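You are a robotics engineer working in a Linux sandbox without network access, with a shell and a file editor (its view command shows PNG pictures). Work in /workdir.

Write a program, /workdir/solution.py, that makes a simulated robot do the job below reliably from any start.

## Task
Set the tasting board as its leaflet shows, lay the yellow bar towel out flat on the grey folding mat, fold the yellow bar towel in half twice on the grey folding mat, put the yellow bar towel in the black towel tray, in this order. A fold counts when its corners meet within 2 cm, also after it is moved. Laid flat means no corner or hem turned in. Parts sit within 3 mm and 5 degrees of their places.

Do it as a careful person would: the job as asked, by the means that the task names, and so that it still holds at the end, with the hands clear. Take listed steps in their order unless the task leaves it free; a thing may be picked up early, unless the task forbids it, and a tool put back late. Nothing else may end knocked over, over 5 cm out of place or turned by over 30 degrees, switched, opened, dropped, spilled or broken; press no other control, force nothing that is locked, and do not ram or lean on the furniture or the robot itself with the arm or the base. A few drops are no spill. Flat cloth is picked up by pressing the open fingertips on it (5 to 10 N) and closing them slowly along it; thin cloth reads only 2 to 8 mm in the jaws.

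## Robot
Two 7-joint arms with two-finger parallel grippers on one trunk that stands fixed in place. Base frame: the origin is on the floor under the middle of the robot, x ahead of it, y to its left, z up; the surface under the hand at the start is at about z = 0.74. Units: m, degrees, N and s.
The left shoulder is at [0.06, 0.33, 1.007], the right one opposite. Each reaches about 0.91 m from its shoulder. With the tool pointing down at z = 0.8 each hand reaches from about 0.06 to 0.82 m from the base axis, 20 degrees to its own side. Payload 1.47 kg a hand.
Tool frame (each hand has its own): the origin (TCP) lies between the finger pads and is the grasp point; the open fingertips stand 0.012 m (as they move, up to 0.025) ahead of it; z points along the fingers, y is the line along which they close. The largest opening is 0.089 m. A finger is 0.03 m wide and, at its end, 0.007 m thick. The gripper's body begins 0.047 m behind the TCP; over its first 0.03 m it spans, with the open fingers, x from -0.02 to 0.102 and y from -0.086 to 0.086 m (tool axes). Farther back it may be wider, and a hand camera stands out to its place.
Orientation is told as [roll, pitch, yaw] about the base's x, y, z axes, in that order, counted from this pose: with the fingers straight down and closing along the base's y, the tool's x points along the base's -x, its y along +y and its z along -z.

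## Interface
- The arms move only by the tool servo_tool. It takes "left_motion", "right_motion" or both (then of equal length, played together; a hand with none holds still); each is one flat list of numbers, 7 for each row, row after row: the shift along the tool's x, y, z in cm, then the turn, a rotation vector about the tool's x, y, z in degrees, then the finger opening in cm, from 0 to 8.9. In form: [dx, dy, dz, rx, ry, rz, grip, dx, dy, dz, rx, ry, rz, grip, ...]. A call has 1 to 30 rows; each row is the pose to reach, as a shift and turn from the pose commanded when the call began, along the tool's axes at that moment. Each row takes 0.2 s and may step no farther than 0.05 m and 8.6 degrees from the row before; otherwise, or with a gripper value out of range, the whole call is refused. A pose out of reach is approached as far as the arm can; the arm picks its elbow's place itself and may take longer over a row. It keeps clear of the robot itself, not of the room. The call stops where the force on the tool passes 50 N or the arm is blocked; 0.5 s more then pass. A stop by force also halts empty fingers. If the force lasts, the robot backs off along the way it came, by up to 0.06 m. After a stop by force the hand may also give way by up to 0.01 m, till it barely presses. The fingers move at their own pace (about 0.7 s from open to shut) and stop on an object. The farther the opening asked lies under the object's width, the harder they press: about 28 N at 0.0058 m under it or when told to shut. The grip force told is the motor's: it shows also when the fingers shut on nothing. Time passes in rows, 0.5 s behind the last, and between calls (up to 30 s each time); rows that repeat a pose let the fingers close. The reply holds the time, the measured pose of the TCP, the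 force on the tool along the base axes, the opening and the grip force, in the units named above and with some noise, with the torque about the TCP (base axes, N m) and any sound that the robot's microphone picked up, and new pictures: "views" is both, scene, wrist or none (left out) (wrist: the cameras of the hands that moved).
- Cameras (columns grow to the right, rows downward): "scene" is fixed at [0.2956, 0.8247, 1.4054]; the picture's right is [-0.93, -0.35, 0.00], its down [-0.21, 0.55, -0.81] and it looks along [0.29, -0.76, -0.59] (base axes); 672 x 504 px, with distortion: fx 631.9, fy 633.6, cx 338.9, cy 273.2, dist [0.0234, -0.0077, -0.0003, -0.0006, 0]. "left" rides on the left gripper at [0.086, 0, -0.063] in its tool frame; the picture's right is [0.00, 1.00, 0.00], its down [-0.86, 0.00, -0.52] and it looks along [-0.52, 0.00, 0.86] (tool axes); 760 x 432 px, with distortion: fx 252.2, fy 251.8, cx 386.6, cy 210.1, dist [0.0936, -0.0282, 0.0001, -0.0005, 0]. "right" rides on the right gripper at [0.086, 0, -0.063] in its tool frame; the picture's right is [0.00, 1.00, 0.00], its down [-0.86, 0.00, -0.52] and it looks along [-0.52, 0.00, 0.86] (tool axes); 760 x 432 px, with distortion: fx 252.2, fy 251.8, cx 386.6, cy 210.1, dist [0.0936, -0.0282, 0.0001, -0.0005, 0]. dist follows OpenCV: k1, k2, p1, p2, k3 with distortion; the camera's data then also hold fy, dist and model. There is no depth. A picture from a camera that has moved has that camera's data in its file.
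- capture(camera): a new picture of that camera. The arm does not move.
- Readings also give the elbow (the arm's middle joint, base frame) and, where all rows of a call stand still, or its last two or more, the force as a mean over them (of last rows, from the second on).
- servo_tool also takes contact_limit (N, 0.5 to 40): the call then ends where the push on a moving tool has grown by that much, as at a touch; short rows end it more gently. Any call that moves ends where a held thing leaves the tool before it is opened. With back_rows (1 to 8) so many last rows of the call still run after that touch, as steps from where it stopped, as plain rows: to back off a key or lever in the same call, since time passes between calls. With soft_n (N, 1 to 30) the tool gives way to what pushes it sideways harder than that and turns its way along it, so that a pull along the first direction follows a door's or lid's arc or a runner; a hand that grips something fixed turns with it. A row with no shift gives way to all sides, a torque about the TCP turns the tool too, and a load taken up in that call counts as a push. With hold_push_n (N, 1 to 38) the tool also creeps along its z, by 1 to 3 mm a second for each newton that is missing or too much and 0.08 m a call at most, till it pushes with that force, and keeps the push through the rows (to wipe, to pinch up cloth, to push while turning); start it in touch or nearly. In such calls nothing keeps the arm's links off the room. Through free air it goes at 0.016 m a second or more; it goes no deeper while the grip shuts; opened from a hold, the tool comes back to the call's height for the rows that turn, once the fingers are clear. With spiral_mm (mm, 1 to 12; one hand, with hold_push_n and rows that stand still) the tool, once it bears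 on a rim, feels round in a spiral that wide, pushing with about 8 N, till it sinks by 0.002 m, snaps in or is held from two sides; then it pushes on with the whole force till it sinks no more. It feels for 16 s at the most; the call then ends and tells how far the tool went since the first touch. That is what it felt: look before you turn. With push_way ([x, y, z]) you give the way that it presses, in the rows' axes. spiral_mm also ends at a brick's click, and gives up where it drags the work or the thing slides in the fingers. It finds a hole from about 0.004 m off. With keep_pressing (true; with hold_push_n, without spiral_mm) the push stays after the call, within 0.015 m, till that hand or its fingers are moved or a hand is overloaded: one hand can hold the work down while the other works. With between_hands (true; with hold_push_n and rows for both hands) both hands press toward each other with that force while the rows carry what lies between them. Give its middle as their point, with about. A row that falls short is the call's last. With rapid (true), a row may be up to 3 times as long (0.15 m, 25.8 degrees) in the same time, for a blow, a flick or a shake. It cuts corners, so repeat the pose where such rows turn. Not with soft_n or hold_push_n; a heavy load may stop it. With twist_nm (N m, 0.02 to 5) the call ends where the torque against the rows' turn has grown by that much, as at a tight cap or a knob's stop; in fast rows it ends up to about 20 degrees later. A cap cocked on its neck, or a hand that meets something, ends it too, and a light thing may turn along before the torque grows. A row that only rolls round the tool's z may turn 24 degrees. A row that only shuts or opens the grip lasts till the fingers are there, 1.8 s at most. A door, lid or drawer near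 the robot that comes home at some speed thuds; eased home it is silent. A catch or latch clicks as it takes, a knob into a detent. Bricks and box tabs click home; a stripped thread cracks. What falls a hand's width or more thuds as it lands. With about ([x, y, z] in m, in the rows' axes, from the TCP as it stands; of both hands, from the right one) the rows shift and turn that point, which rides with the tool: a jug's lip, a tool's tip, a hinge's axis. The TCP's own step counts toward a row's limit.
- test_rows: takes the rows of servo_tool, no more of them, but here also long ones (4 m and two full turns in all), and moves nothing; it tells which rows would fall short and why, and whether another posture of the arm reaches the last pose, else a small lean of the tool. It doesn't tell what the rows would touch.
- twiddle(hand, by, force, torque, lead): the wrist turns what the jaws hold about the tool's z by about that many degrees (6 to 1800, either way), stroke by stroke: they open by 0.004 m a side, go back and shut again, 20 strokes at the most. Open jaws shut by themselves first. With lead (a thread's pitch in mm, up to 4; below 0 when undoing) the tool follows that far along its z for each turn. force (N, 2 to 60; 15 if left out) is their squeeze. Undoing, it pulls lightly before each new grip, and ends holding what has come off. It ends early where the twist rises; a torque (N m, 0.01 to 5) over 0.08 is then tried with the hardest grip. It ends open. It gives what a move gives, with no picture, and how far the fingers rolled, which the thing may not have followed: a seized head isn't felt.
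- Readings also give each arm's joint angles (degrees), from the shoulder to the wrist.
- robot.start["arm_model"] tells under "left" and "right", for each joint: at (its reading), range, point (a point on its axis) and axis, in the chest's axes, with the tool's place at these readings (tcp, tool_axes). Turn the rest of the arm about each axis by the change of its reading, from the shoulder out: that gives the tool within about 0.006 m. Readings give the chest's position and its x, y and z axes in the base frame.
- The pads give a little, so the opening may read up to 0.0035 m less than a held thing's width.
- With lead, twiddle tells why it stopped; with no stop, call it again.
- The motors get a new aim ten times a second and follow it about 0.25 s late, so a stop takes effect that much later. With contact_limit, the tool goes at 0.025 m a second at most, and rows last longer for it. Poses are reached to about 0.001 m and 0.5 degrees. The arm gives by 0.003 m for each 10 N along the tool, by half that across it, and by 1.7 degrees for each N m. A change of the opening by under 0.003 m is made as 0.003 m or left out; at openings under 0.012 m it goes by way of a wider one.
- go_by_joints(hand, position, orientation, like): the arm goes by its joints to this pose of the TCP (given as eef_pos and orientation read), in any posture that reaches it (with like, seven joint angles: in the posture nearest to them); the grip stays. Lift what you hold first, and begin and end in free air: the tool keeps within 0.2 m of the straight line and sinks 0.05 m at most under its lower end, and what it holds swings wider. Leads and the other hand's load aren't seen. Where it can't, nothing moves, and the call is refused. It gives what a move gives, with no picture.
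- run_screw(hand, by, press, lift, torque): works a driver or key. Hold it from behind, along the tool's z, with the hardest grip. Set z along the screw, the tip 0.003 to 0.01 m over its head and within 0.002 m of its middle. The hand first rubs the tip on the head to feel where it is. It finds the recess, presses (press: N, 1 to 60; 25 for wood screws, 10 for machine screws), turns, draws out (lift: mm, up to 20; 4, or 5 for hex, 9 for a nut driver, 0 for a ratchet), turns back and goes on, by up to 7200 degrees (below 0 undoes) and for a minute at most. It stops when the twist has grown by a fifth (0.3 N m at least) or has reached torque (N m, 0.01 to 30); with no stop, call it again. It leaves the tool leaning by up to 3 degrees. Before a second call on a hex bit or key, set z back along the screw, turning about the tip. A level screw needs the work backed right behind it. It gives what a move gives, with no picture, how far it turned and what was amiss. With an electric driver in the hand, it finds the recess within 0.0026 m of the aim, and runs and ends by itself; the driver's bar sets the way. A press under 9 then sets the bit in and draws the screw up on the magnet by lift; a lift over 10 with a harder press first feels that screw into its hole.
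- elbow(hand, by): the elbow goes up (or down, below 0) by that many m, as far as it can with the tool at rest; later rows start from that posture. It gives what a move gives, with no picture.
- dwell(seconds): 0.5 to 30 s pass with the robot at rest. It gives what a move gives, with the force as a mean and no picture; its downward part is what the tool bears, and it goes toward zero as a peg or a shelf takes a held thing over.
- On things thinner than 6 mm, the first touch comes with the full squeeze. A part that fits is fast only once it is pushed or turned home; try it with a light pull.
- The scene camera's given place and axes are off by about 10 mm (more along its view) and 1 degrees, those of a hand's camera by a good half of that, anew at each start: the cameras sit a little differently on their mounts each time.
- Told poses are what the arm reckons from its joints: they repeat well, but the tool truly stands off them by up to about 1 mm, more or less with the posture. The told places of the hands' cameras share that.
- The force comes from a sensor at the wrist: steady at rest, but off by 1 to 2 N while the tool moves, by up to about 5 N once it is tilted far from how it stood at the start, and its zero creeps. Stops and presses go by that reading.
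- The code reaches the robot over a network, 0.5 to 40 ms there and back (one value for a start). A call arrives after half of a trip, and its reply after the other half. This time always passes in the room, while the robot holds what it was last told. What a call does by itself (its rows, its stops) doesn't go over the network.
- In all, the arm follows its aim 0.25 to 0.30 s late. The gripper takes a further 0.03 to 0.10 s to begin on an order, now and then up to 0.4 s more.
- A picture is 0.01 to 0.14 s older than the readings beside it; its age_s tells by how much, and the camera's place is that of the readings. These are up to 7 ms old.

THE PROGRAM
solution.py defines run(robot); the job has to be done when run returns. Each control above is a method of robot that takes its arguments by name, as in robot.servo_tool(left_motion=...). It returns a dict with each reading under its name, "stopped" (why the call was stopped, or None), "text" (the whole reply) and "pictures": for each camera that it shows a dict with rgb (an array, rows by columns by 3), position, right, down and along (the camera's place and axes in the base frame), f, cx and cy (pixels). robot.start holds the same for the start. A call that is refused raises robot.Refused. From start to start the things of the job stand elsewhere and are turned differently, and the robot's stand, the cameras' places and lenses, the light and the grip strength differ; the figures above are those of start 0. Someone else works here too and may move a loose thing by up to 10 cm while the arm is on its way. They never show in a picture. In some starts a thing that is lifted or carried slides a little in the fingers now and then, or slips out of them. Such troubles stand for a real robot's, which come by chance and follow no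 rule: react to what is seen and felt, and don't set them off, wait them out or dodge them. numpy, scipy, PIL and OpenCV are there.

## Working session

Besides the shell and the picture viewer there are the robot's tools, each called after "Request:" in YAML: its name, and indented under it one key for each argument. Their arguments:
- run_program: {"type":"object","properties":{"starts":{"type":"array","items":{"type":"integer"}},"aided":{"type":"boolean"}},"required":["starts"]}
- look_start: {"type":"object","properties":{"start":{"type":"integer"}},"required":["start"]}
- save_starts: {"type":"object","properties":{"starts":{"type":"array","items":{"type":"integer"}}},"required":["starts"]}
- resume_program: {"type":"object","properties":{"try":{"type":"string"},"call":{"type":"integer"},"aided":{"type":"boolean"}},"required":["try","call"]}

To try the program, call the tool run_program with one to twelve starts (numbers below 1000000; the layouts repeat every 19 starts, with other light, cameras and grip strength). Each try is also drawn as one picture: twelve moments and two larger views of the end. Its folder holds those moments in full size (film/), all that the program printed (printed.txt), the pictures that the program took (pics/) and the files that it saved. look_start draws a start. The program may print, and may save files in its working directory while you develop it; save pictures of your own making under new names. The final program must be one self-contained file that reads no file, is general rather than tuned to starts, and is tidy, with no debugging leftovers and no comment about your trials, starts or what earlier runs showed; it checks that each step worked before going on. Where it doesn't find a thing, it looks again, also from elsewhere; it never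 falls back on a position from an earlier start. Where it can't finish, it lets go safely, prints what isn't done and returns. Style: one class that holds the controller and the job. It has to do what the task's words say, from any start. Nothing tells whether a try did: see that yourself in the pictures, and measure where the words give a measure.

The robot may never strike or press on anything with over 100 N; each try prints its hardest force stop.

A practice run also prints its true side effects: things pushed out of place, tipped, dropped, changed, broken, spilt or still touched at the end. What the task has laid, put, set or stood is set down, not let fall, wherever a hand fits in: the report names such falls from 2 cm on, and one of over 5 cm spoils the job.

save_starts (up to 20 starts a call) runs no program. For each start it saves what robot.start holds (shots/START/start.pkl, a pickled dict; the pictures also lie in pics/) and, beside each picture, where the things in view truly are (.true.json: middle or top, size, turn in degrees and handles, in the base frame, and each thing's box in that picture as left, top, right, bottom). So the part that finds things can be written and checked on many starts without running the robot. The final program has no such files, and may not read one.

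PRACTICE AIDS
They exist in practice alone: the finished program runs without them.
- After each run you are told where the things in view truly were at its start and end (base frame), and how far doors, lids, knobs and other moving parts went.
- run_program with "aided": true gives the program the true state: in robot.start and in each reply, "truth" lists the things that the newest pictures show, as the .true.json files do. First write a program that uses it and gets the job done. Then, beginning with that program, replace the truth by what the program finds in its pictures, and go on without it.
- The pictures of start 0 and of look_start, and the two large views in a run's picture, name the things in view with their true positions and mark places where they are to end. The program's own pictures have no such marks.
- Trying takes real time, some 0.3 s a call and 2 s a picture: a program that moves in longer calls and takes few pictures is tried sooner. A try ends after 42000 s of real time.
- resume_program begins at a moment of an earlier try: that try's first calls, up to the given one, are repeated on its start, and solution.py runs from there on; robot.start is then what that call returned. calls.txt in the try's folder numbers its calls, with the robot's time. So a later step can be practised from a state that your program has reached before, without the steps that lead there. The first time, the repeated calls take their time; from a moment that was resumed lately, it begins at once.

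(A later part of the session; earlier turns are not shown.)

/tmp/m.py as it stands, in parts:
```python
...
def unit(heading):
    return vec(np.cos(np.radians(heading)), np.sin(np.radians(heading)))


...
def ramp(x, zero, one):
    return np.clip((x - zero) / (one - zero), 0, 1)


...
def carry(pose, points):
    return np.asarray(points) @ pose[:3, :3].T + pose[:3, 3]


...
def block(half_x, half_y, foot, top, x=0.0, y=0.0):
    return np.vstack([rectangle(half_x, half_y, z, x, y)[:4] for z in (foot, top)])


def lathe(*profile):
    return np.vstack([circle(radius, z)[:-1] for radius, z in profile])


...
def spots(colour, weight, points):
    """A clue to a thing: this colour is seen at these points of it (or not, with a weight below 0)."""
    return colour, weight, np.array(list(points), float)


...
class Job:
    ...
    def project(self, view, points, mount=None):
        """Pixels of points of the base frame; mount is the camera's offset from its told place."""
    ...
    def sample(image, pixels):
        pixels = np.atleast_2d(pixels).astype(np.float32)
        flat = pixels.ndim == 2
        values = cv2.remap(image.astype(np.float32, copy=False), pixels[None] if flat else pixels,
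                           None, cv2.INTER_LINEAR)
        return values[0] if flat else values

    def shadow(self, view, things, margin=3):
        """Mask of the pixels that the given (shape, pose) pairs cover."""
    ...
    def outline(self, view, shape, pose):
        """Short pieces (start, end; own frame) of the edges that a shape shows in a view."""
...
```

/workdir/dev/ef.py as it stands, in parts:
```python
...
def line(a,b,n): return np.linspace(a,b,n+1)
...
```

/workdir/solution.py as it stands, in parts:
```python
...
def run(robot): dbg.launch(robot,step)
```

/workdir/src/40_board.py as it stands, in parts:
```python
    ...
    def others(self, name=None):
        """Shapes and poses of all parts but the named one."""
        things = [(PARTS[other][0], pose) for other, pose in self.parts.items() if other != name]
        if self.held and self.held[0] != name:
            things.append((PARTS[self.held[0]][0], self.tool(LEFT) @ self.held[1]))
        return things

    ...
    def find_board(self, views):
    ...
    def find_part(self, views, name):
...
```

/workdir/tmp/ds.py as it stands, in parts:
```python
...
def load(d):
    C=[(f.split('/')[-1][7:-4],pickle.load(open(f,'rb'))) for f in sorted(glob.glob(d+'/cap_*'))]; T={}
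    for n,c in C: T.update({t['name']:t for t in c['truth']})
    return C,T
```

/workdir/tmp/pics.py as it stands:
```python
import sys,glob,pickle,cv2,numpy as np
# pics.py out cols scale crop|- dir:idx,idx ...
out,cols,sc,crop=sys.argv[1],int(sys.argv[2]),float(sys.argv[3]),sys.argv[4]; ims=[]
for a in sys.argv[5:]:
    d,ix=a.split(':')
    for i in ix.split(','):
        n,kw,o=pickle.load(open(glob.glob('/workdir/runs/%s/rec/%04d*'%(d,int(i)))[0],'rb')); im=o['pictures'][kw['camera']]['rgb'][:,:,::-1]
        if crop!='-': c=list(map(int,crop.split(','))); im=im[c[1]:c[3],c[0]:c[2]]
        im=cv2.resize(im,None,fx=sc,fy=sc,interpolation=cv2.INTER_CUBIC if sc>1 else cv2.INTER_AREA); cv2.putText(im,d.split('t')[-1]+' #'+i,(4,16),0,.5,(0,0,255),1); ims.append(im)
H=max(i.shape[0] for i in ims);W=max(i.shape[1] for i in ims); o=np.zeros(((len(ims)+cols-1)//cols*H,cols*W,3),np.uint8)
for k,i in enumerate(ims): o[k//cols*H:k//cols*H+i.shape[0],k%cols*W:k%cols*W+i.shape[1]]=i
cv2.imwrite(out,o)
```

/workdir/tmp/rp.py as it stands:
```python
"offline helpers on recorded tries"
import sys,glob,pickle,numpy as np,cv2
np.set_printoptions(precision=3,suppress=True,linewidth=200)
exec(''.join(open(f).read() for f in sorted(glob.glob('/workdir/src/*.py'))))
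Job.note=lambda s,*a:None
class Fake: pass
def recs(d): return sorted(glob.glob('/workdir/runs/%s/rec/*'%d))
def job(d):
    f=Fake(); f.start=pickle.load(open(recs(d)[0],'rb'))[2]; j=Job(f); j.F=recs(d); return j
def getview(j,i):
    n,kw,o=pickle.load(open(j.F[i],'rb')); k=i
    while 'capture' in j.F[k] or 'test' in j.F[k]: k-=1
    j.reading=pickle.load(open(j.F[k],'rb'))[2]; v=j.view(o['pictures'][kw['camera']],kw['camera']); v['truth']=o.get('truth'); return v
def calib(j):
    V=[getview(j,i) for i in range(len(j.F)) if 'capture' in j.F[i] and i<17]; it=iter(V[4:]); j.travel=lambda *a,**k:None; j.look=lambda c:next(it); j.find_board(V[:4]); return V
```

Request:
run_program:
  starts: [250,251,252,253,254,255]
  aided: true

```text
start 250: the program crashed; ended at 124 s after 77 calls; force stops 0; side effects: none; picture: runs/022_start250/film.png
truly, at the start (base frame, m): tasting board middle [0.471, 0.235, 0.752], turned -89.0 degrees; orange tasting cup middle [0.348, 0.096, 0.766], turned -114.0 degrees; orange name sign middle [0.29, 0.218, 0.78], turned -66.0 degrees; green tasting cup middle [0.356, 0.356, 0.766], turned -153.0 degrees; green name sign middle [0.263, 0.101, 0.78], turned -82.0 degrees; purple tasting cup middle [0.363, 0.274, 0.766], turned 71.0 degrees; purple name sign middle [0.356, 0.208, 0.78], turned -173.0 degrees; cocoa shaker middle [0.347, 0.162, 0.769], turned -97.0 degrees; yellow bar towel middle [0.669, -0.118, 0.744], its own corners [[0.645, 0.073, 0.741], [0.698, -0.072, 0.743], [0.678, -0.203, 0.743], [0.635, 0.007, 0.742]], 43% lying open; grey folding mat top [0.42, -0.2, 0.74], turned 90.0 degrees; black towel tray inside top [0.67, 0.255, 0.744], turned 90.0 degrees; black towel tray middle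 [0.67, 0.255, 0.752], turned -90.0 degrees
truly, at the end (base frame, m): tasting board middle [0.471, 0.235, 0.752], turned -89.0 degrees; orange tasting cup middle [0.389, 0.316, 0.765], turned -138.0 degrees; orange name sign middle [0.534, 0.28, 0.759], turned 91.0 degrees; green tasting cup middle [0.354, 0.357, 0.766], turned -161.0 degrees; green name sign middle [0.404, 0.104, 0.746], turned -175.0 degrees; purple tasting cup middle [0.356, 0.273, 0.766], turned 85.0 degrees; purple name sign middle [0.356, 0.208, 0.78], turned -173.0 degrees; cocoa shaker middle [0.557, 0.127, 0.767], turned -145.0 degrees; yellow bar towel middle [0.669, -0.118, 0.744], its own corners [[0.645, 0.073, 0.741], [0.698, -0.072, 0.743], [0.678, -0.203, 0.743], [0.635, 0.007, 0.742]], 43% lying open; grey folding mat top [0.42, -0.2, 0.74], turned 90.0 degrees; black towel tray inside top [0.673, 0.255, 0.744], turned 91.0 degrees; orange t-shirt middle [0.41, -0.605, 0.749], its own corners (two of the hem, then the upper outer ends) [[0.438, -0.59, 0.748], [0.516, -0.511, 0.755], [0.49, -0.83, 0.741], [0.511, -0.538, 0.748]], the middle of its top edge [0.534, -0.575, 0.742], 46% lying open
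Traceback (most recent call last):
  File "solution.py", line 30, in run
    def run(robot): dbg.launch(robot,step)
                    ~~~~~~~~~~^^^^^^^^^^^^
  File "/workdir/dev/dbg.py", line 26, in launch
    if step: step(g['Job'](Rec(robot)),g)
             ~~~~^^^^^^^^^^^^^^^^^^^^^^^^
  File "solution.py", line 26, in step
    t=t[0]; j.note(name,t); p=np.array(t['middle'])
                                       ~^^^^^^^^^^
KeyError: 'middle'

start 251: the program crashed; ended at 136 s after 80 calls; force stops 0; side effects: none; picture: runs/022_start251/film.png
truly, at the start (base frame, m): tasting board middle [0.545, 0.254, 0.752], turned -91.0 degrees; orange tasting cup middle [0.428, 0.137, 0.766], turned 104.0 degrees; orange name sign middle [0.338, 0.277, 0.78], turned -70.0 degrees; green tasting cup middle [0.415, 0.376, 0.766], turned -69.0 degrees; green name sign middle [0.43, 0.064, 0.78], turned -18.0 degrees; purple tasting cup middle [0.448, 0.215, 0.766], turned 86.0 degrees; purple name sign middle [0.389, 0.292, 0.78], turned 67.0 degrees; cocoa shaker middle [0.351, 0.099, 0.769], turned -8.0 degrees; yellow bar towel middle [0.739, -0.107, 0.744], its own corners [[0.697, 0.081, 0.741], [0.76, -0.061, 0.743], [0.753, -0.193, 0.744], [0.694, 0.014, 0.742]], 44% lying open; grey folding mat top [0.47, -0.2, 0.74], turned 90.0 degrees; black towel tray inside top [0.72, 0.255, 0.744], turned 90.0 degrees; black towel tray middle [0.72, 0.255, 0.752], turned -90.0 degrees
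truly, at the end (base frame, m): tasting board middle [0.545, 0.254, 0.752], turned -91.0 degrees; orange tasting cup middle [0.436, 0.321, 0.765], turned -88.0 degrees; orange name sign middle [0.462, 0.261, 0.754], turned 105.0 degrees; green tasting cup middle [0.415, 0.376, 0.766], turned -69.0 degrees; green name sign middle [0.643, 0.216, 0.763], turned -82.0 degrees; purple tasting cup middle [0.539, 0.21, 0.783], turned 60.0 degrees; purple name sign middle [0.389, 0.292, 0.78], turned 70.0 degrees; cocoa shaker middle [0.534, 0.138, 0.781], turned -43.0 degrees; yellow bar towel middle [0.739, -0.107, 0.744], its own corners [[0.697, 0.081, 0.741], [0.76, -0.061, 0.743], [0.753, -0.193, 0.744], [0.694, 0.014, 0.742]], 44% lying open; grey folding mat top [0.47, -0.2, 0.74], turned 90.0 degrees; black towel tray inside top [0.72, 0.255, 0.744], turned 90.0 degrees; orange t-shirt middle [0.46, -0.605, 0.749], its own corners (two of the hem, then the upper outer ends) [[0.488, -0.59, 0.748], [0.566, -0.511, 0.755], [0.54, -0.83, 0.741], [0.561, -0.538, 0.748]], the middle of its top edge [0.584, -0.575, 0.742], 46% lying open
Traceback (most recent call last):
  File "solution.py", line 30, in run
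    def run(robot): dbg.launch(robot,step)
                    ~~~~~~~~~~^^^^^^^^^^^^
  File "/workdir/dev/dbg.py", line 26, in launch
    if step: step(g['Job'](Rec(robot)),g)
             ~~~~^^^^^^^^^^^^^^^^^^^^^^^^
  File "solution.py", line 26, in step
    t=t[0]; j.note(name,t); p=np.array(t['middle'])
                                       ~^^^^^^^^^^
KeyError: 'middle'

start 252: the program crashed; ended at 123 s after 75 calls; force stops 0; side effects: none; picture: runs/022_start252/film.png
truly, at the start (base frame, m): tasting board middle [0.421, 0.146, 0.752], turned -84.0 degrees; orange tasting cup middle [0.258, 0.206, 0.766], turned 91.0 degrees; orange name sign middle [0.282, 0.427, 0.78], turned -8.0 degrees; green tasting cup middle [0.234, 0.364, 0.766], turned -144.0 degrees; green name sign middle [0.314, 0.289, 0.78], turned 112.0 degrees; purple tasting cup middle [0.261, 0.136, 0.766], turned 3.0 degrees; purple name sign middle [0.318, 0.133, 0.78], turned -104.0 degrees; cocoa shaker middle [0.342, 0.428, 0.769], turned -96.0 degrees; yellow bar towel middle [0.634, -0.071, 0.744], its own corners [[0.592, 0.116, 0.741], [0.657, -0.024, 0.743], [0.652, -0.153, 0.743], [0.588, 0.05, 0.742]], 44% lying open; grey folding mat top [0.37, -0.15, 0.74], turned 90.0 degrees; black towel tray inside top [0.62, 0.305, 0.744], turned 90.0 degrees; black towel tray middle [0.62, 0.305, 0.752], turned -90.0 degrees
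truly, at the end (base frame, m): tasting board middle [0.421, 0.145, 0.752], turned -84.0 degrees; orange tasting cup middle [0.319, 0.214, 0.766], turned 83.0 degrees; orange name sign middle [0.282, 0.427, 0.78], turned -8.0 degrees; green tasting cup middle [0.226, 0.31, 0.766], turned -143.0 degrees; green name sign middle [0.278, 0.257, 0.746], turned 129.0 degrees; purple tasting cup middle [0.261, 0.136, 0.766], turned 3.0 degrees; purple name sign middle [0.331, 0.132, 0.78], turned -102.0 degrees; cocoa shaker middle [0.332, 0.448, 0.753], turned -161.0 degrees; yellow bar towel middle [0.634, -0.071, 0.744], its own corners [[0.592, 0.116, 0.741], [0.657, -0.024, 0.743], [0.652, -0.153, 0.743], [0.588, 0.05, 0.742]], 44% lying open; grey folding mat top [0.37, -0.15, 0.74], turned 90.0 degrees; black towel tray inside top [0.62, 0.305, 0.744], turned 90.0 degrees; orange t-shirt middle [0.36, -0.555, 0.749], its own corners (two of the hem, then the upper outer ends) [[0.388, -0.539, 0.748], [0.466, -0.461, 0.755], [0.44, -0.779, 0.741], [0.461, -0.488, 0.748]], the middle of its top edge [0.484, -0.524, 0.742], 46% lying open; black towel tray middle [0.62, 0.305, 0.752], turned -90.0 degrees
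Traceback (most recent call last):
  File "solution.py", line 30, in run
    def run(robot): dbg.launch(robot,step)
                    ~~~~~~~~~~^^^^^^^^^^^^
  File "/workdir/dev/dbg.py", line 26, in launch
    if step: step(g['Job'](Rec(robot)),g)
             ~~~~^^^^^^^^^^^^^^^^^^^^^^^^
  File "solution.py", line 26, in step
    t=t[0]; j.note(name,t); p=np.array(t['middle'])
                                       ~^^^^^^^^^^
KeyError: 'middle'

start 253: the program crashed; ended at 131 s after 80 calls; force stops 0; side effects: none; picture: runs/022_start253/film.png
truly, at the start (base frame, m): tasting board middle [0.515, 0.138, 0.752], turned -86.0 degrees; orange tasting cup middle [0.405, 0.16, 0.766], turned 90.0 degrees; orange name sign middle [0.317, 0.201, 0.78], turned 88.0 degrees; green tasting cup middle [0.399, 0.271, 0.766], turned 36.0 degrees; green name sign middle [0.315, 0.119, 0.78], turned -28.0 degrees; purple tasting cup middle [0.337, 0.366, 0.766], turned 32.0 degrees; purple name sign middle [0.382, 0.072, 0.78], turned 135.0 degrees; cocoa shaker middle [0.328, 0.055, 0.769], turned 174.0 degrees; yellow bar towel middle [0.711, -0.095, 0.744], its own corners [[0.67, 0.093, 0.741], [0.736, -0.049, 0.743], [0.727, -0.177, 0.743], [0.666, 0.026, 0.742]], 44% lying open; grey folding mat top [0.47, -0.2, 0.74], turned 90.0 degrees; black towel tray inside top [0.72, 0.255, 0.744], turned 90.0 degrees; black towel tray middle [0.72, 0.255, 0.752], turned -90.0 degrees
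truly, at the end (base frame, m): tasting board middle [0.515, 0.138, 0.752], turned -86.0 degrees; orange tasting cup middle [0.409, 0.163, 0.766], turned 87.0 degrees; orange name sign middle [0.387, 0.244, 0.746], turned -93.0 degrees; green tasting cup middle [0.517, 0.198, 0.781], turned -46.0 degrees; green name sign middle [0.315, 0.119, 0.78], turned -28.0 degrees; purple tasting cup middle [0.337, 0.366, 0.766], turned 32.0 degrees; purple name sign middle [0.522, 0.031, 0.765], turned -168.0 degrees; cocoa shaker middle [0.494, 0.037, 0.781], turned -166.0 degrees; yellow bar towel middle [0.711, -0.095, 0.744], its own corners [[0.67, 0.093, 0.741], [0.736, -0.049, 0.743], [0.727, -0.177, 0.743], [0.666, 0.026, 0.742]], 44% lying open; grey folding mat top [0.47, -0.2, 0.74], turned 90.0 degrees; black towel tray inside top [0.72, 0.255, 0.744], turned 90.0 degrees; orange t-shirt middle [0.46, -0.605, 0.749], its own corners (two of the hem, then the upper outer ends) [[0.488, -0.589, 0.748], [0.566, -0.511, 0.755], [0.54, -0.829, 0.741], [0.561, -0.538, 0.748]], the middle of its top edge [0.584, -0.574, 0.742], 46% lying open
Traceback (most recent call last):
  File "solution.py", line 30, in run
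    def run(robot): dbg.launch(robot,step)
                    ~~~~~~~~~~^^^^^^^^^^^^
  File "/workdir/dev/dbg.py", line 26, in launch
    if step: step(g['Job'](Rec(robot)),g)
             ~~~~^^^^^^^^^^^^^^^^^^^^^^^^
  File "solution.py", line 26, in step
    t=t[0]; j.note(name,t); p=np.array(t['middle'])
                                       ~^^^^^^^^^^
KeyError: 'middle'

start 254: the program crashed; ended at 129 s after 73 calls; force stops 0; side effects: none; picture: runs/022_start254/film.png
truly, at the start (base frame, m): tasting board middle [0.421, 0.279, 0.752], turned -91.0 degrees; orange tasting cup middle [0.309, 0.239, 0.766], turned 108.0 degrees; orange name sign middle [0.333, 0.335, 0.78], turned -93.0 degrees; green tasting cup middle [0.313, 0.411, 0.766], turned 69.0 degrees; green name sign middle [0.232, 0.25, 0.78], turned 50.0 degrees; purple tasting cup middle [0.257, 0.324, 0.766], turned 100.0 degrees; purple name sign middle [0.232, 0.141, 0.78], turned 171.0 degrees; cocoa shaker middle [0.306, 0.132, 0.769], turned -51.0 degrees; yellow bar towel middle [0.601, -0.068, 0.744], its own corners [[0.566, 0.121, 0.741], [0.628, -0.02, 0.743], [0.617, -0.151, 0.744], [0.56, 0.055, 0.742]], 44% lying open; grey folding mat top [0.37, -0.15, 0.74], turned 90.0 degrees; black towel tray inside top [0.62, 0.305, 0.744], turned 90.0 degrees; black towel tray middle [0.62, 0.305, 0.752], turned -90.0 degrees
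truly, at the end (base frame, m): tasting board middle [0.421, 0.279, 0.752], turned -91.0 degrees; orange tasting cup middle [0.308, 0.236, 0.766], turned 107.0 degrees; orange name sign middle [0.247, 0.395, 0.746], turned -112.0 degrees; green tasting cup middle [0.344, 0.358, 0.771], turned 29.0 degrees; green name sign middle [0.232, 0.25, 0.78], turned 50.0 degrees; purple tasting cup middle [0.343, 0.281, 0.766], turned 22.0 degrees; purple name sign middle [0.512, 0.256, 0.765], turned 89.0 degrees; cocoa shaker middle [0.336, 0.155, 0.753], turned -89.0 degrees; yellow bar towel middle [0.601, -0.068, 0.744], its own corners [[0.566, 0.121, 0.741], [0.628, -0.02, 0.743], [0.617, -0.151, 0.744], [0.56, 0.055, 0.742]], 44% lying open; grey folding mat top [0.37, -0.15, 0.74], turned 90.0 degrees; black towel tray inside top [0.62, 0.305, 0.744], turned 90.0 degrees; orange t-shirt middle [0.36, -0.555, 0.749], its own corners (two of the hem, then the upper outer ends) [[0.388, -0.539, 0.748], [0.466, -0.461, 0.755], [0.44, -0.779, 0.741], [0.461, -0.488, 0.748]], the middle of its top edge [0.484, -0.524, 0.742], 46% lying open; black towel tray middle [0.62, 0.305, 0.752], turned -90.0 degrees
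Traceback (most recent call last):
  File "solution.py", line 30, in run
    def run(robot): dbg.launch(robot,step)
                    ~~~~~~~~~~^^^^^^^^^^^^
  File "/workdir/dev/dbg.py", line 26, in launch
    if step: step(g['Job'](Rec(robot)),g)
             ~~~~^^^^^^^^^^^^^^^^^^^^^^^^
  File "solution.py", line 26, in step
    t=t[0]; j.note(name,t); p=np.array(t['middle'])
                                       ~^^^^^^^^^^
KeyError: 'middle'

start 255: the program crashed; ended at 132 s after 80 calls; force stops 0; side effects: tb sign purple on the floor; picture: runs/022_start255/film.png
truly, at the start (base frame, m): tasting board middle [0.465, 0.11, 0.752], turned 91.0 degrees; orange tasting cup middle [0.345, 0.154, 0.766], turned 91.0 degrees; orange name sign middle [0.254, 0.303, 0.78], turned 66.0 degrees; green tasting cup middle [0.35, 0.36, 0.766], turned 62.0 degrees; green name sign middle [0.287, 0.183, 0.78], turned -108.0 degrees; purple tasting cup middle [0.352, 0.242, 0.766], turned 69.0 degrees; purple name sign middle [0.3, 0.071, 0.78], turned -131.0 degrees; cocoa shaker middle [0.363, 0.087, 0.769], turned 92.0 degrees; yellow bar towel middle [0.706, -0.099, 0.744], its own corners [[0.659, 0.087, 0.741], [0.73, -0.049, 0.743], [0.726, -0.18, 0.743], [0.657, 0.02, 0.742]], 44% lying open; grey folding mat top [0.42, -0.2, 0.74], turned 90.0 degrees; black towel tray inside top [0.67, 0.255, 0.744], turned 90.0 degrees; black towel tray middle [0.67, 0.255, 0.752], turned -90.0 degrees
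truly, at the end (base frame, m): tasting board middle [0.466, 0.11, 0.752], turned 91.0 degrees; orange tasting cup middle [0.344, 0.153, 0.766], turned 91.0 degrees; orange name sign middle [0.362, 0.066, 0.762], turned -165.0 degrees; green tasting cup middle [0.366, 0.409, 0.766], turned 22.0 degrees; green name sign middle [0.292, 0.179, 0.78], turned -107.0 degrees; purple tasting cup middle [0.374, 0.205, 0.766], turned 66.0 degrees; cocoa shaker middle [0.343, 0.081, 0.753], turned 131.0 degrees; yellow bar towel middle [0.706, -0.099, 0.744], its own corners [[0.659, 0.087, 0.741], [0.73, -0.049, 0.743], [0.726, -0.18, 0.743], [0.657, 0.02, 0.742]], 44% lying open; grey folding mat top [0.42, -0.2, 0.74], turned 90.0 degrees; black towel tray inside top [0.67, 0.255, 0.744], turned 90.0 degrees; orange t-shirt middle [0.41, -0.605, 0.749], its own corners (two of the hem, then the upper outer ends) [[0.438, -0.589, 0.748], [0.516, -0.511, 0.755], [0.49, -0.829, 0.741], [0.511, -0.538, 0.748]], the middle of its top edge [0.534, -0.574, 0.742], 46% lying open
Traceback (most recent call last):
  File "solution.py", line 30, in run
    def run(robot): dbg.launch(robot,step)
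                    ~~~~~~~~~~^^^^^^^^^^^^
  File "/workdir/dev/dbg.py", line 26, in launch
    if step: step(g['Job'](Rec(robot)),g)
             ~~~~^^^^^^^^^^^^^^^^^^^^^^^^
  File "solution.py", line 26, in step
    t=t[0]; j.note(name,t); p=np.array(t['middle'])
                                       ~^^^^^^^^^^
KeyError: 'middle'
```

```bash
cd /workdir; python - <<'E'
import glob,pickle,subprocess
a=[]
for s in range(250,256):
    F=sorted(glob.glob('runs/022_start%d/rec/*capture*'%s)); ix=[int(f.split('/')[-1][:4]) for f in F]
    a.append('022_start%d:%d,%d'%(s,ix[-4],ix[-3]))
    if s==250:
        for t in pickle.load(open(F[-1],'rb'))[2]['truth'][:12]: print(t)
    print([l.strip()[:70] for l in open('runs/022_start%d/log.txt'%s) if 'dropped' in l])
subprocess.run(['python','tmp/pics.py','tmp/a.png','3','1','130,0,650,300']+a)
E
```

```text
{'name': 'tasting board', 'centre': [0.471, 0.235, 0.752], 'size': [0.255, 0.105, 0.024], 'yaw': -89.0, 'tilt': 0, 'foot_top_z': [0.74, 0.764]}
{'name': 'orange tasting cup', 'centre': [0.389, 0.316, 0.765], 'size': [0.052, 0.051, 0.052], 'yaw': -138.0, 'tilt': 89, 'foot_top_z': [0.737, 0.794]}
{'name': 'orange name sign', 'centre': [0.534, 0.28, 0.759], 'size': [0.05, 0.016, 0.08], 'yaw': 91.0, 'tilt': 113, 'foot_top_z': [0.736, 0.782]}
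{'name': 'green tasting cup', 'centre': [0.354, 0.357, 0.766], 'size': [0.052, 0.051, 0.052], 'yaw': -161.0, 'tilt': 0, 'foot_top_z': [0.74, 0.792]}
{'name': 'green name sign', 'centre': [0.404, 0.104, 0.746], 'size': [0.05, 0.016, 0.08], 'yaw': -175.0, 'tilt': 94, 'foot_top_z': [0.736, 0.757]}
{'name': 'purple tasting cup', 'centre': [0.356, 0.273, 0.766], 'size': [0.052, 0.051, 0.052], 'yaw': 85.0, 'tilt': 0, 'foot_top_z': [0.74, 0.792]}
{'name': 'purple name sign', 'centre': [0.356, 0.208, 0.78], 'size': [0.05, 0.016, 0.08], 'yaw': -173.0, 'tilt': 0, 'foot_top_z': [0.74, 0.82]}
{'name': 'cocoa shaker', 'centre': [0.557, 0.127, 0.767], 'size': [0.026, 0.026, 0.058], 'yaw': -145.0, 'tilt': 129, 'foot_top_z': [0.735, 0.799]}
{'name': 'yellow bar towel', 'centre': [0.669, -0.118, 0.744], 'corners': [[0.607, -0.175, 0.751], [0.674, -0.298, 0.743], [0.809, -0.062, 0.749], [0.645, 0.073, 0.741]], 'top_z': 0.764, 'own_corners': [[0.645, 0.073, 0.741], [0.698, -0.072, 0.743], [0.678, -0.203, 0.743], [0.635, 0.007, 0.742]], 'lies_open': 0.43}
{'name': 'grey folding mat', 'top': [0.42, -0.2, 0.74], 'size': [0.49, 0.34], 'yaw': 90.0}
{'name': 'black towel tray inside', 'top': [0.673, 0.255, 0.744], 'size': [0.26, 0.19], 'yaw': 91.0}
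{'name': 'orange t-shirt', 'centre': [0.41, -0.605, 0.749], 'corners': [[0.266, -0.582, 0.763], [0.479, -0.834, 0.742], [0.563, -0.623, 0.742], [0.465, -0.439, 0.75]], 'top_z': 0.775, 'own_corners': [[0.438, -0.59, 0.748], [0.516, -0.511, 0.755], [0.49, -0.83, 0.741], [0.511, -0.538, 0.748]], 'lies_open': 0.46, 'neck': [0.534, -0.575, 0.742]}
['t48 dropped shaker [ 0.502  0.129  0.858 91.256 -0.333  0.123]', 't64 dropped orange cup [ 0.451  0.321  0.88  91.226  0.058  0.101]', 't90 dropped green sign [ 0.428  0.206  0.922 93.874  0.017  0.114]', 't108 dropped orange sign [ 0.507  0.323  0.858 90.857 -0.136  0.388]']
['t49 dropped shaker [ 0.572  0.149  0.885 89.563 -0.232 -0.228]', 't66 dropped orange cup [  0.516   0.32    0.905 251.711  -0.224   0.07', 't84 dropped purple cup [ 0.523  0.211  0.904 92.498 -0.021 -0.101]', 't101 dropped green sign [ 0.573  0.264  0.924 93.699 -0.048 -0.419]', 't118 dropped orange sign [  0.43    0.302   0.923 170.745  -0.113  -0.']
['t51 dropped shaker [  0.372   0.324   0.903 156.84    0.088   0.217]', 't74 dropped orange cup [ 0.376  0.228  0.904 98.352 -0.206  0.129]', 't90 dropped purple sign [ 0.402  0.116  0.924 87.661 -0.183  0.04 ]', 't107 dropped green sign [  0.409   0.209   0.923 101.183  -0.102   0.0']
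['t49 dropped shaker [ 0.55   0.036  0.888 94.15  -0.151  0.28 ]', 't64 dropped orange cup [  0.426   0.176   0.904 139.204   0.009   0.04', 't81 dropped green cup [ 0.495  0.159  0.854 94.03  -0.136 -0.07 ]', 't99 dropped purple sign [ 0.555  0.098  0.859 94.033  0.136 -0.652]', 't115 dropped orange sign [ 0.353  0.206  0.923 88.649  0.173 -0.093]']
['t54 dropped shaker [ 0.418  0.165  0.904 99.61   0.281  0.05 ]', 't73 dropped purple cup [  0.348   0.269   0.904 136.56   -0.001   0.04', 't89 dropped green cup [  0.361   0.352   0.904 120.986  -0.166   0.079', 't113 dropped purple sign [ 0.456  0.236  0.876 89.211  0.329 -0.105]']
['t50 dropped shaker [  0.397   0.146   0.904 117.828  -0.066  -0.024]', 't65 dropped green cup [  0.371   0.318   0.904 171.399  -0.165  -0.07 ', 't81 dropped purple cup [  0.362   0.235   0.905 204.695   0.02   -0.09', 't100 dropped orange sign [  0.409   0.054   0.923 110.362  -0.136  -0.', 't116 dropped green sign [ 0.353  0.137  0.923 80.735 -0.073  0.008]']
```

View /workdir/tmp/a.png

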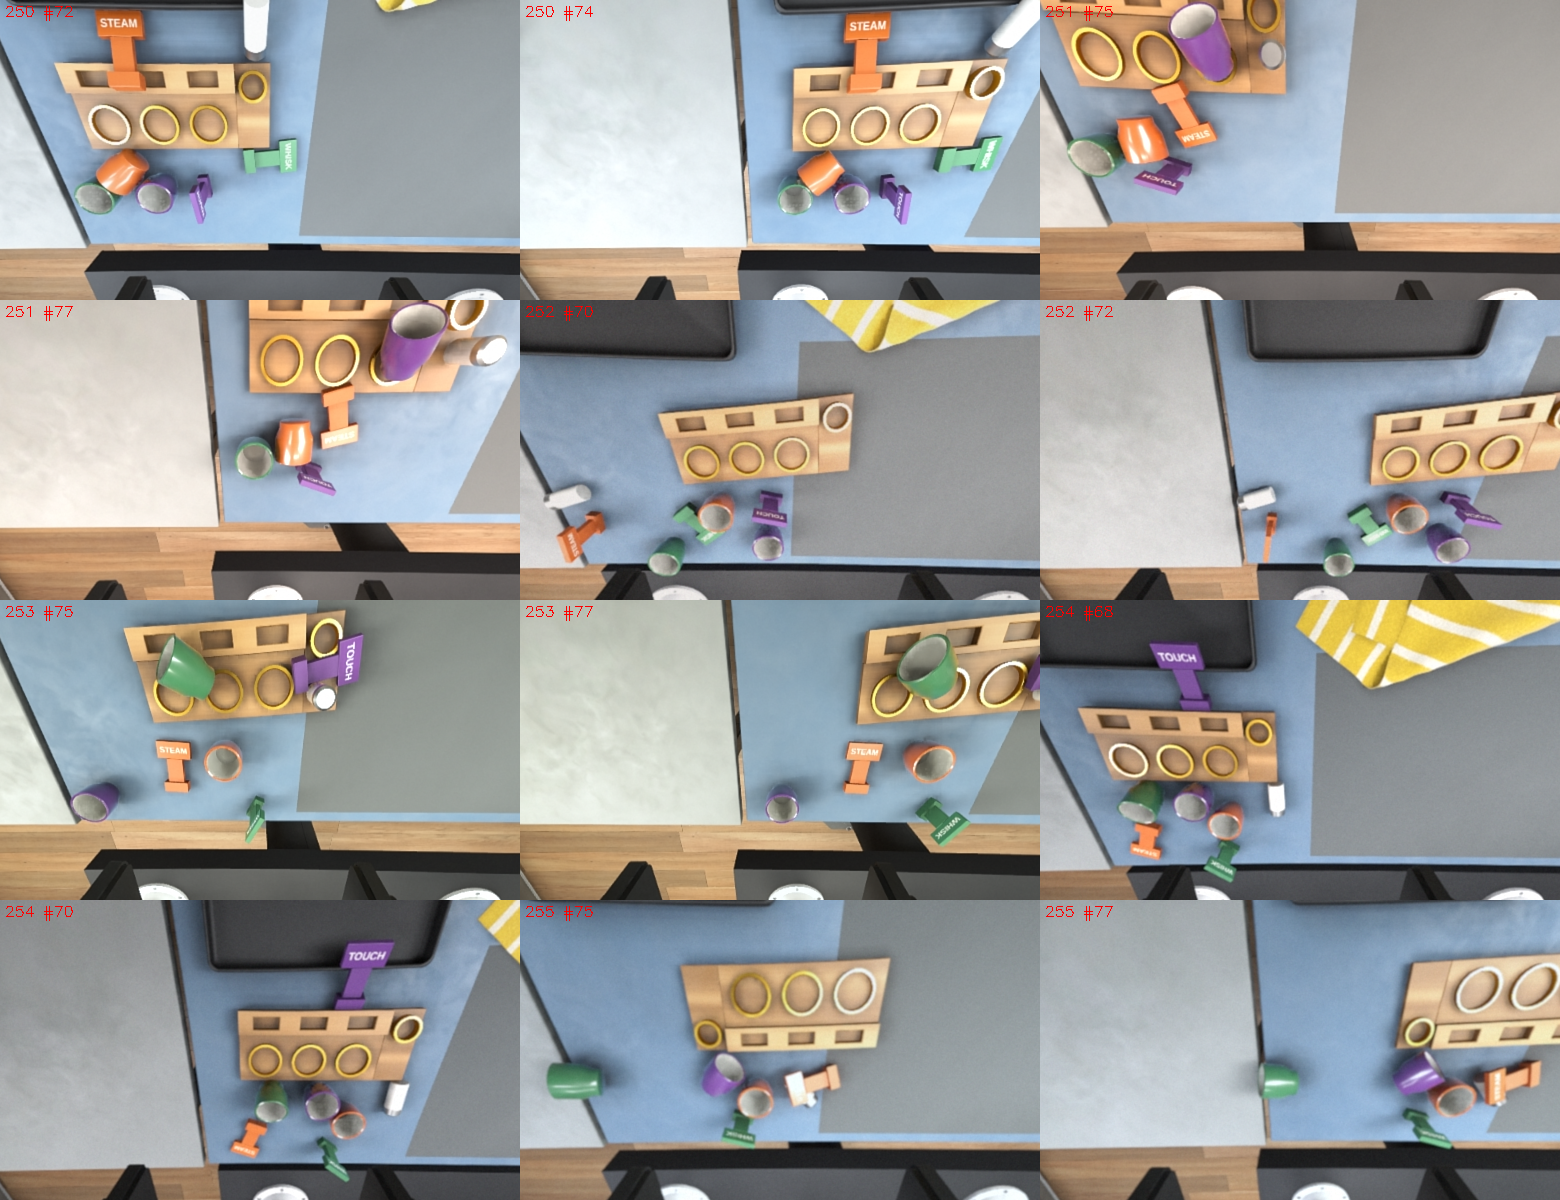

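```bash
cd /workdir; python - <<'E'
import glob,pickle,subprocess
print([l for l in open('runs/019_start230/log.txt') if 'look' in l or 'shaker' in l][-14:])
E
python tmp/pics.py tmp/a.png 4 1.5 260,40,520,300 019_start230:132,135,140 022_start254:68,70 022_start252:70,72 022_start250:72
```

```text
['#129 look left\n', '#132 look left\n', '  t198 take shaker 0.758 [-0.065 -0.19 ]\n', '#135 look left\n', '  t201 take shaker 0.816 [-0.06   0.053]\n', '#140 look left\n', '  t209 held shaker 0.879 [-0.01  -0.658 -0.374]\n', '  t213 gap shaker 0.473 [0.3, -0.3, 0.0]\n', '#147 look left\n', '  t218 set shaker 0.755 [ 0.068 -0.698]\n', '#149 look left\n', '#151 look left\n', '#153 look left\n', '#155 look left\n']
```

View /workdir/tmp/a.png

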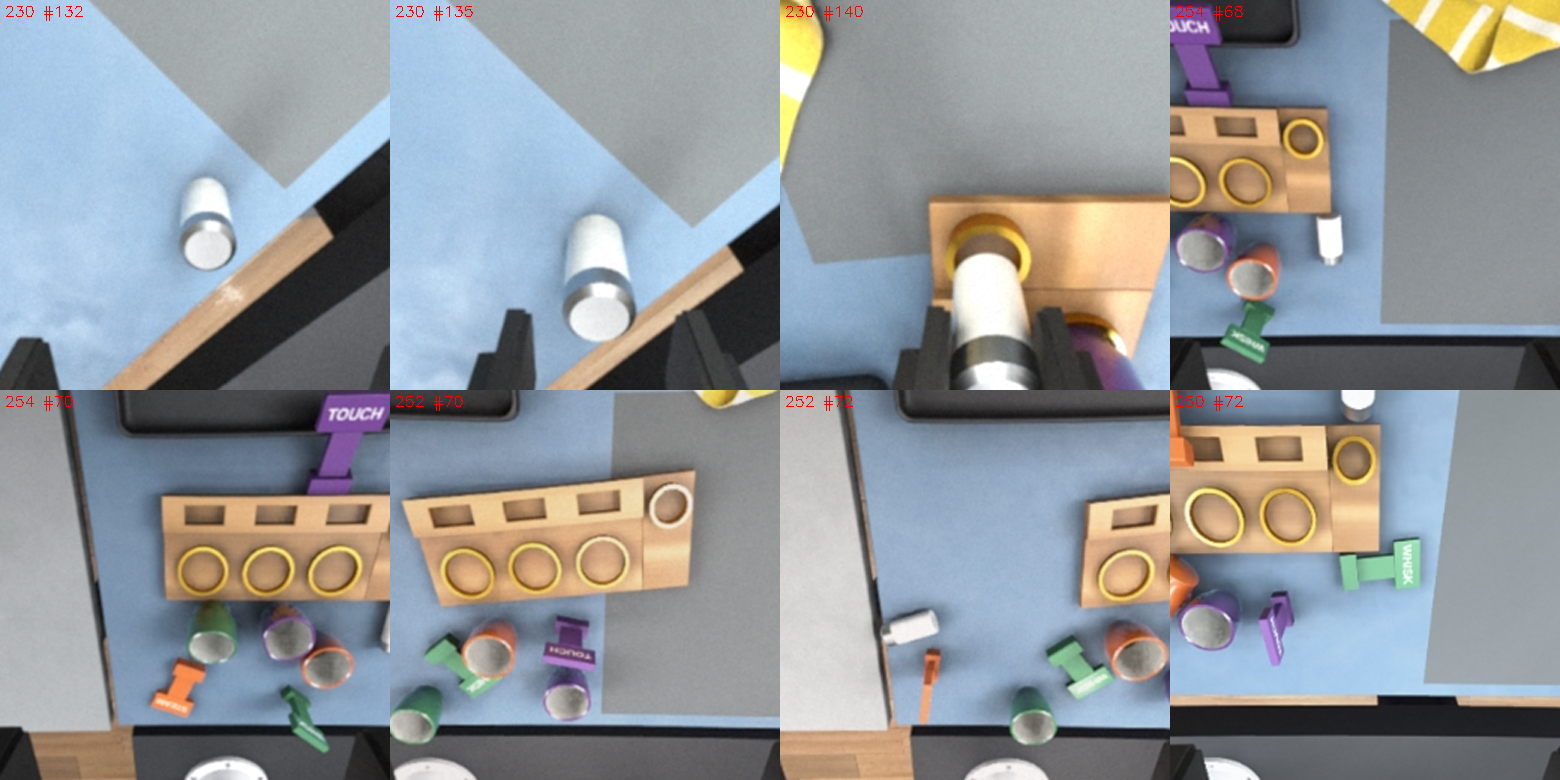

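```bash
cd /workdir/tmp; cat > t9.py <<'E'
from rp import *
import time
def slab(xs,ys,zs): return itertools.product(xs,ys,zs)
def rings(*p): return lathe(*p)[::4]
SIGN['body']=[spots('own',.4,slab((-.021,-.007,.007,.021),[0],(.058,.076))),spots('own',.25,slab((-.008,.008),[0],(.022,.034,.046))),spots('own',.35,block(.014,.004,.004,.012)),
   spots('own',-.3,slab((-.02,.02),[0],(.025,.035,.045))),spots('own',-.3,[*slab((-.012,.012),[0],(-.007,.086)),*slab((-.031,.031),[0],[.067]),*slab((-.025,.025),[0],[.008])]),spots('own',-.2,slab((-.008,.008),(-.014,.014),(.03,.07)))]
CUP['body']=[spots('own',.8,rings((.017,.003),(.021,.018),(.022,.034),(.0245,.049))),spots('own',-.5,rings((.012,-.006),(.026,0),(.03,.025),(.031,.054))),spots('white',.3,rings((.013,.052))),spots('own',-.3,rings((.013,.052)))]
SHAKER['body']=[spots('pale',1,rings((.009,.004),(.009,.022),(.009,.04))),spots('pale',-.8,rings((.009,-.006),(.02,.004),(.02,.022),(.02,.04))),spots('pale',-.2,rings((.011,.051))),spots('edge',.3,rings((.011,.051),(.009,.058)))]
ov=Job.view
def view(s,p,c):
    v=ov(s,p,c); m=v['image'].min(2); top=np.percentile(m,99.8); v['pale']=v['white']*ramp(m,.4*top,.9*top); return v
Job.view=view
def search(self,views,name,area):
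    shape,colour,_=PARTS[name]
    frees=[v['free']&~self.shadow(v,self.others(name),0) for v in views]
    def amount(kind,points):
        kind=colour if kind=='own' else kind
        seen=sum(self.sample(np.dstack([v[kind]*f,f]),self.project(v,points)) for v,f in zip(views,frees))
        return seen[...,0]/np.maximum(seen[...,1],2)
    rng=np.random.default_rng(0); middle=vec(0,0,shape['height']/2)
    low,high=np.array([*area,(TABLE+.004,TABLE+.055)]).T
    places=rng.uniform(low,high,(300,300,3))
    sc=amount(shape['body'][0][0],places)
    if shape is SHAKER: sc=sc-np.mean([amount('pale',places+(*.035*unit(a),0)) for a in range(0,360,90)],0)
    places=places.reshape(-1,3)[np.argsort(-sc.ravel())[:400]]
    places=np.repeat(places,15,0); turns=Rotation.random(len(places),random_state=1)
    for spread in np.geomspace(1,.06,14):
        axes=turns.as_matrix(); origin=places-axes@middle
        lowest=(np.vstack(shape['solids'])@axes[:,2].T+origin[:,2]).min(0)
        score=sum(w*amount(k,origin[:,None]+p@axes.transpose(0,2,1)).mean(1) for k,w,p in shape['body'])-30*np.maximum(TABLE-.001-lowest,0)
        order=np.argsort(-score); b=order[0]
        pose=np.eye(4); pose[:3,:3],pose[:3,3]=axes[b],origin[b]
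        keep=np.repeat(order[:150],8); noise=rng.normal(0,spread,(len(keep),6)); noise[::8]=0
        places=places[keep]+.008*noise[:,:3]; turns=turns[keep]*Rotation.from_rotvec(.4*noise[:,3:])
    return pose,score[b]
def tname(n): return 'cocoa shaker' if n=='shaker' else n.replace(' sign',' name sign').replace(' cup',' tasting cup')
ims=[]
for s in range(250,256):
    j=job('022_start%d'%s); calib(j); ix=[i for i,f in enumerate(j.F) if 'capture' in f]
    V=[getview(j,i) for i in ix[-5:-1]]; T={t['name']:t for t in pickle.load(open(j.F[ix[-1]],'rb'))[2]['truth']}
    j.find_board(V)
    found={n:j.find_part(V,n) for n in PARTS}; j.parts={n:p for n,p in found.items() if p is not None}
    def err(n,p):
        t=T.get(tname(n))
        if not t: return 'no truth'
        c=carry(p,[0,0,PARTS[n][0]['height']/2]); return 'err %s tilt %.0f/%d'%(((c-t['centre'])*1000).round(0),np.degrees(np.arccos(p[2,2])),t['tilt'])
    for n in PARTS:
        if n in j.parts:
            e=err(n,j.parts[n]); c=carry(j.parts[n],[0,0,PARTS[n][0]['height']/2])
            if tname(n) not in T or norm(c-T[tname(n)]['centre'])>.003: print(s,n,'UPRIGHT',e)
    for n in PARTS:
        if n not in j.parts:
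            t0=time.time(); p,sc=search(j,V,n,WORK_AREA); t1=time.time()
            q,share=j.fit(V,{**PARTS[n][0],'lines':[]},p,(.003,.003,.003,5,5,5*(PARTS[n][0] is SIGN)),hiders=j.others(n))
            print(s,n.ljust(12),'%.2f'%sc,err(n,p),'| %.2f'%share,err(n,q),'%.1fs'%(t1-t0)); j.parts[n]=q
            v=V[1]; im=v['rgb'][:,:,::-1].copy(); c=j.project(v,carry(q,[0,0,.03])); E=j.project(v,carry(q,j.outline(v,{**PARTS[n][0],'lines':[]},q)))
            M=np.array([[3,0,120-3*c[0]],[0,3,120-3*c[1]]]); im=cv2.warpAffine(im,M,(240,240))
            for a,b in E@M[:,:2].T+M[:,2]: cv2.line(im,tuple(a.astype(int)),tuple(b.astype(int)),(0,0,255),1)
            cv2.putText(im,'%d %s'%(s,n),(2,12),0,.45,(0,255,255)); ims.append(im)
while len(ims)%6: ims.append(ims[0]*0)
cv2.imwrite('a.png',np.vstack([np.hstack(ims[i:i+6]) for i in range(0,len(ims),6)]))
E
python t9.py
```

```text
250 orange sign  0.68 err [ 3.  1. -0.] tilt 107/113 | 0.63 err [ 3. -0.  4.] tilt 104/113 0.3s
250 green sign   0.85 err [-0.  1.  3.] tilt 90/94 | 0.78 err [ 0. -1. -0.] tilt 94/94 0.3s
250 orange cup   0.44 err [ 7. -0.  5.] tilt 103/89 | 0.40 err [ 5. -1.  3.] tilt 105/89 0.4s
250 shaker       0.99 err [-4. -1.  1.] tilt 118/129 | 0.54 err [-2. -2. -3.] tilt 129/129 0.5s
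251 orange sign  0.55 err [ 2.  4. -1.] tilt 91/102 | 0.75 err [-0.  1. -1.] tilt 102/102 0.3s
251 green sign   0.74 err [-1.  2.  1.] tilt 104/111 | 0.82 err [ 1.  1. -1.] tilt 112/111 0.4s
251 orange cup   0.54 err [ -1. -22.  31.] tilt 125/89 | 0.30 err [ -2. -22.  26.] tilt 127/89 0.4s
251 purple cup   0.70 err [ 0.  2. -1.] tilt 57/52 | 0.69 err [ 0.  1. -1.] tilt 53/52 0.4s
251 shaker       0.48 err [-241.  317.  -29.] tilt 90/0 | 0.15 err [-245.  322.  -37.] tilt 91/0 0.5s
252 green sign   0.83 err [-0. -1.  4.] tilt 91/94 | 0.84 err [-2. -0. -1.] tilt 95/94 0.4s
252 shaker       0.83 err [-0. -3.  4.] tilt 83/89 | 0.87 err [-1. -0.  0.] tilt 89/89 0.5s
253 orange sign  0.28 err [-12. -22.  37.] tilt 23/94 | 0.21 err [ -8. -22.  35.] tilt 23/94 0.4s
253 purple sign  0.83 err [-1. -1. -0.] tilt 89/92 | 0.72 err [-0.  1. -0.] tilt 93/92 0.4s
253 green cup    0.63 err [ 0. -2. -0.] tilt 74/64 | 0.53 err [-0. -1.  1.] tilt 71/64 0.4s
253 shaker       0.68 err [-2. -1.  1.] tilt 176/0 | 0.76 err [ 0.  1. -2.] tilt 178/0 0.5sTraceback (most recent call last):
  File "/workdir/tmp/t9.py", line 39, in <module>
    j=job('022_start%d'%s); calib(j); ix=[i for i,f in enumerate(j.F) if 'capture' in f]
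                            ~~~~~^^^
  File "/workdir/tmp/rp.py", line 15, in calib
    V=[getview(j,i) for i in range(len(j.F)) if 'capture' in j.F[i] and i<17]; it=iter(V[4:]); j.travel=lambda *a,**k:None; j.look=lambda c:next(it); j.find_board(V[:4]); return V
                                                                                                                                                      ~~~~~~~~~~~~^^^^^^^
  File "<string>", line 491, in find_board
  File "/workdir/tmp/rp.py", line 15, in <lambda>
    V=[getview(j,i) for i in range(len(j.F)) if 'capture' in j.F[i] and i<17]; it=iter(V[4:]); j.travel=lambda *a,**k:None; j.look=lambda c:next(it); j.find_board(V[:4]); return V
                                                                                                                                            ~~~~^^^^
StopIteration
```

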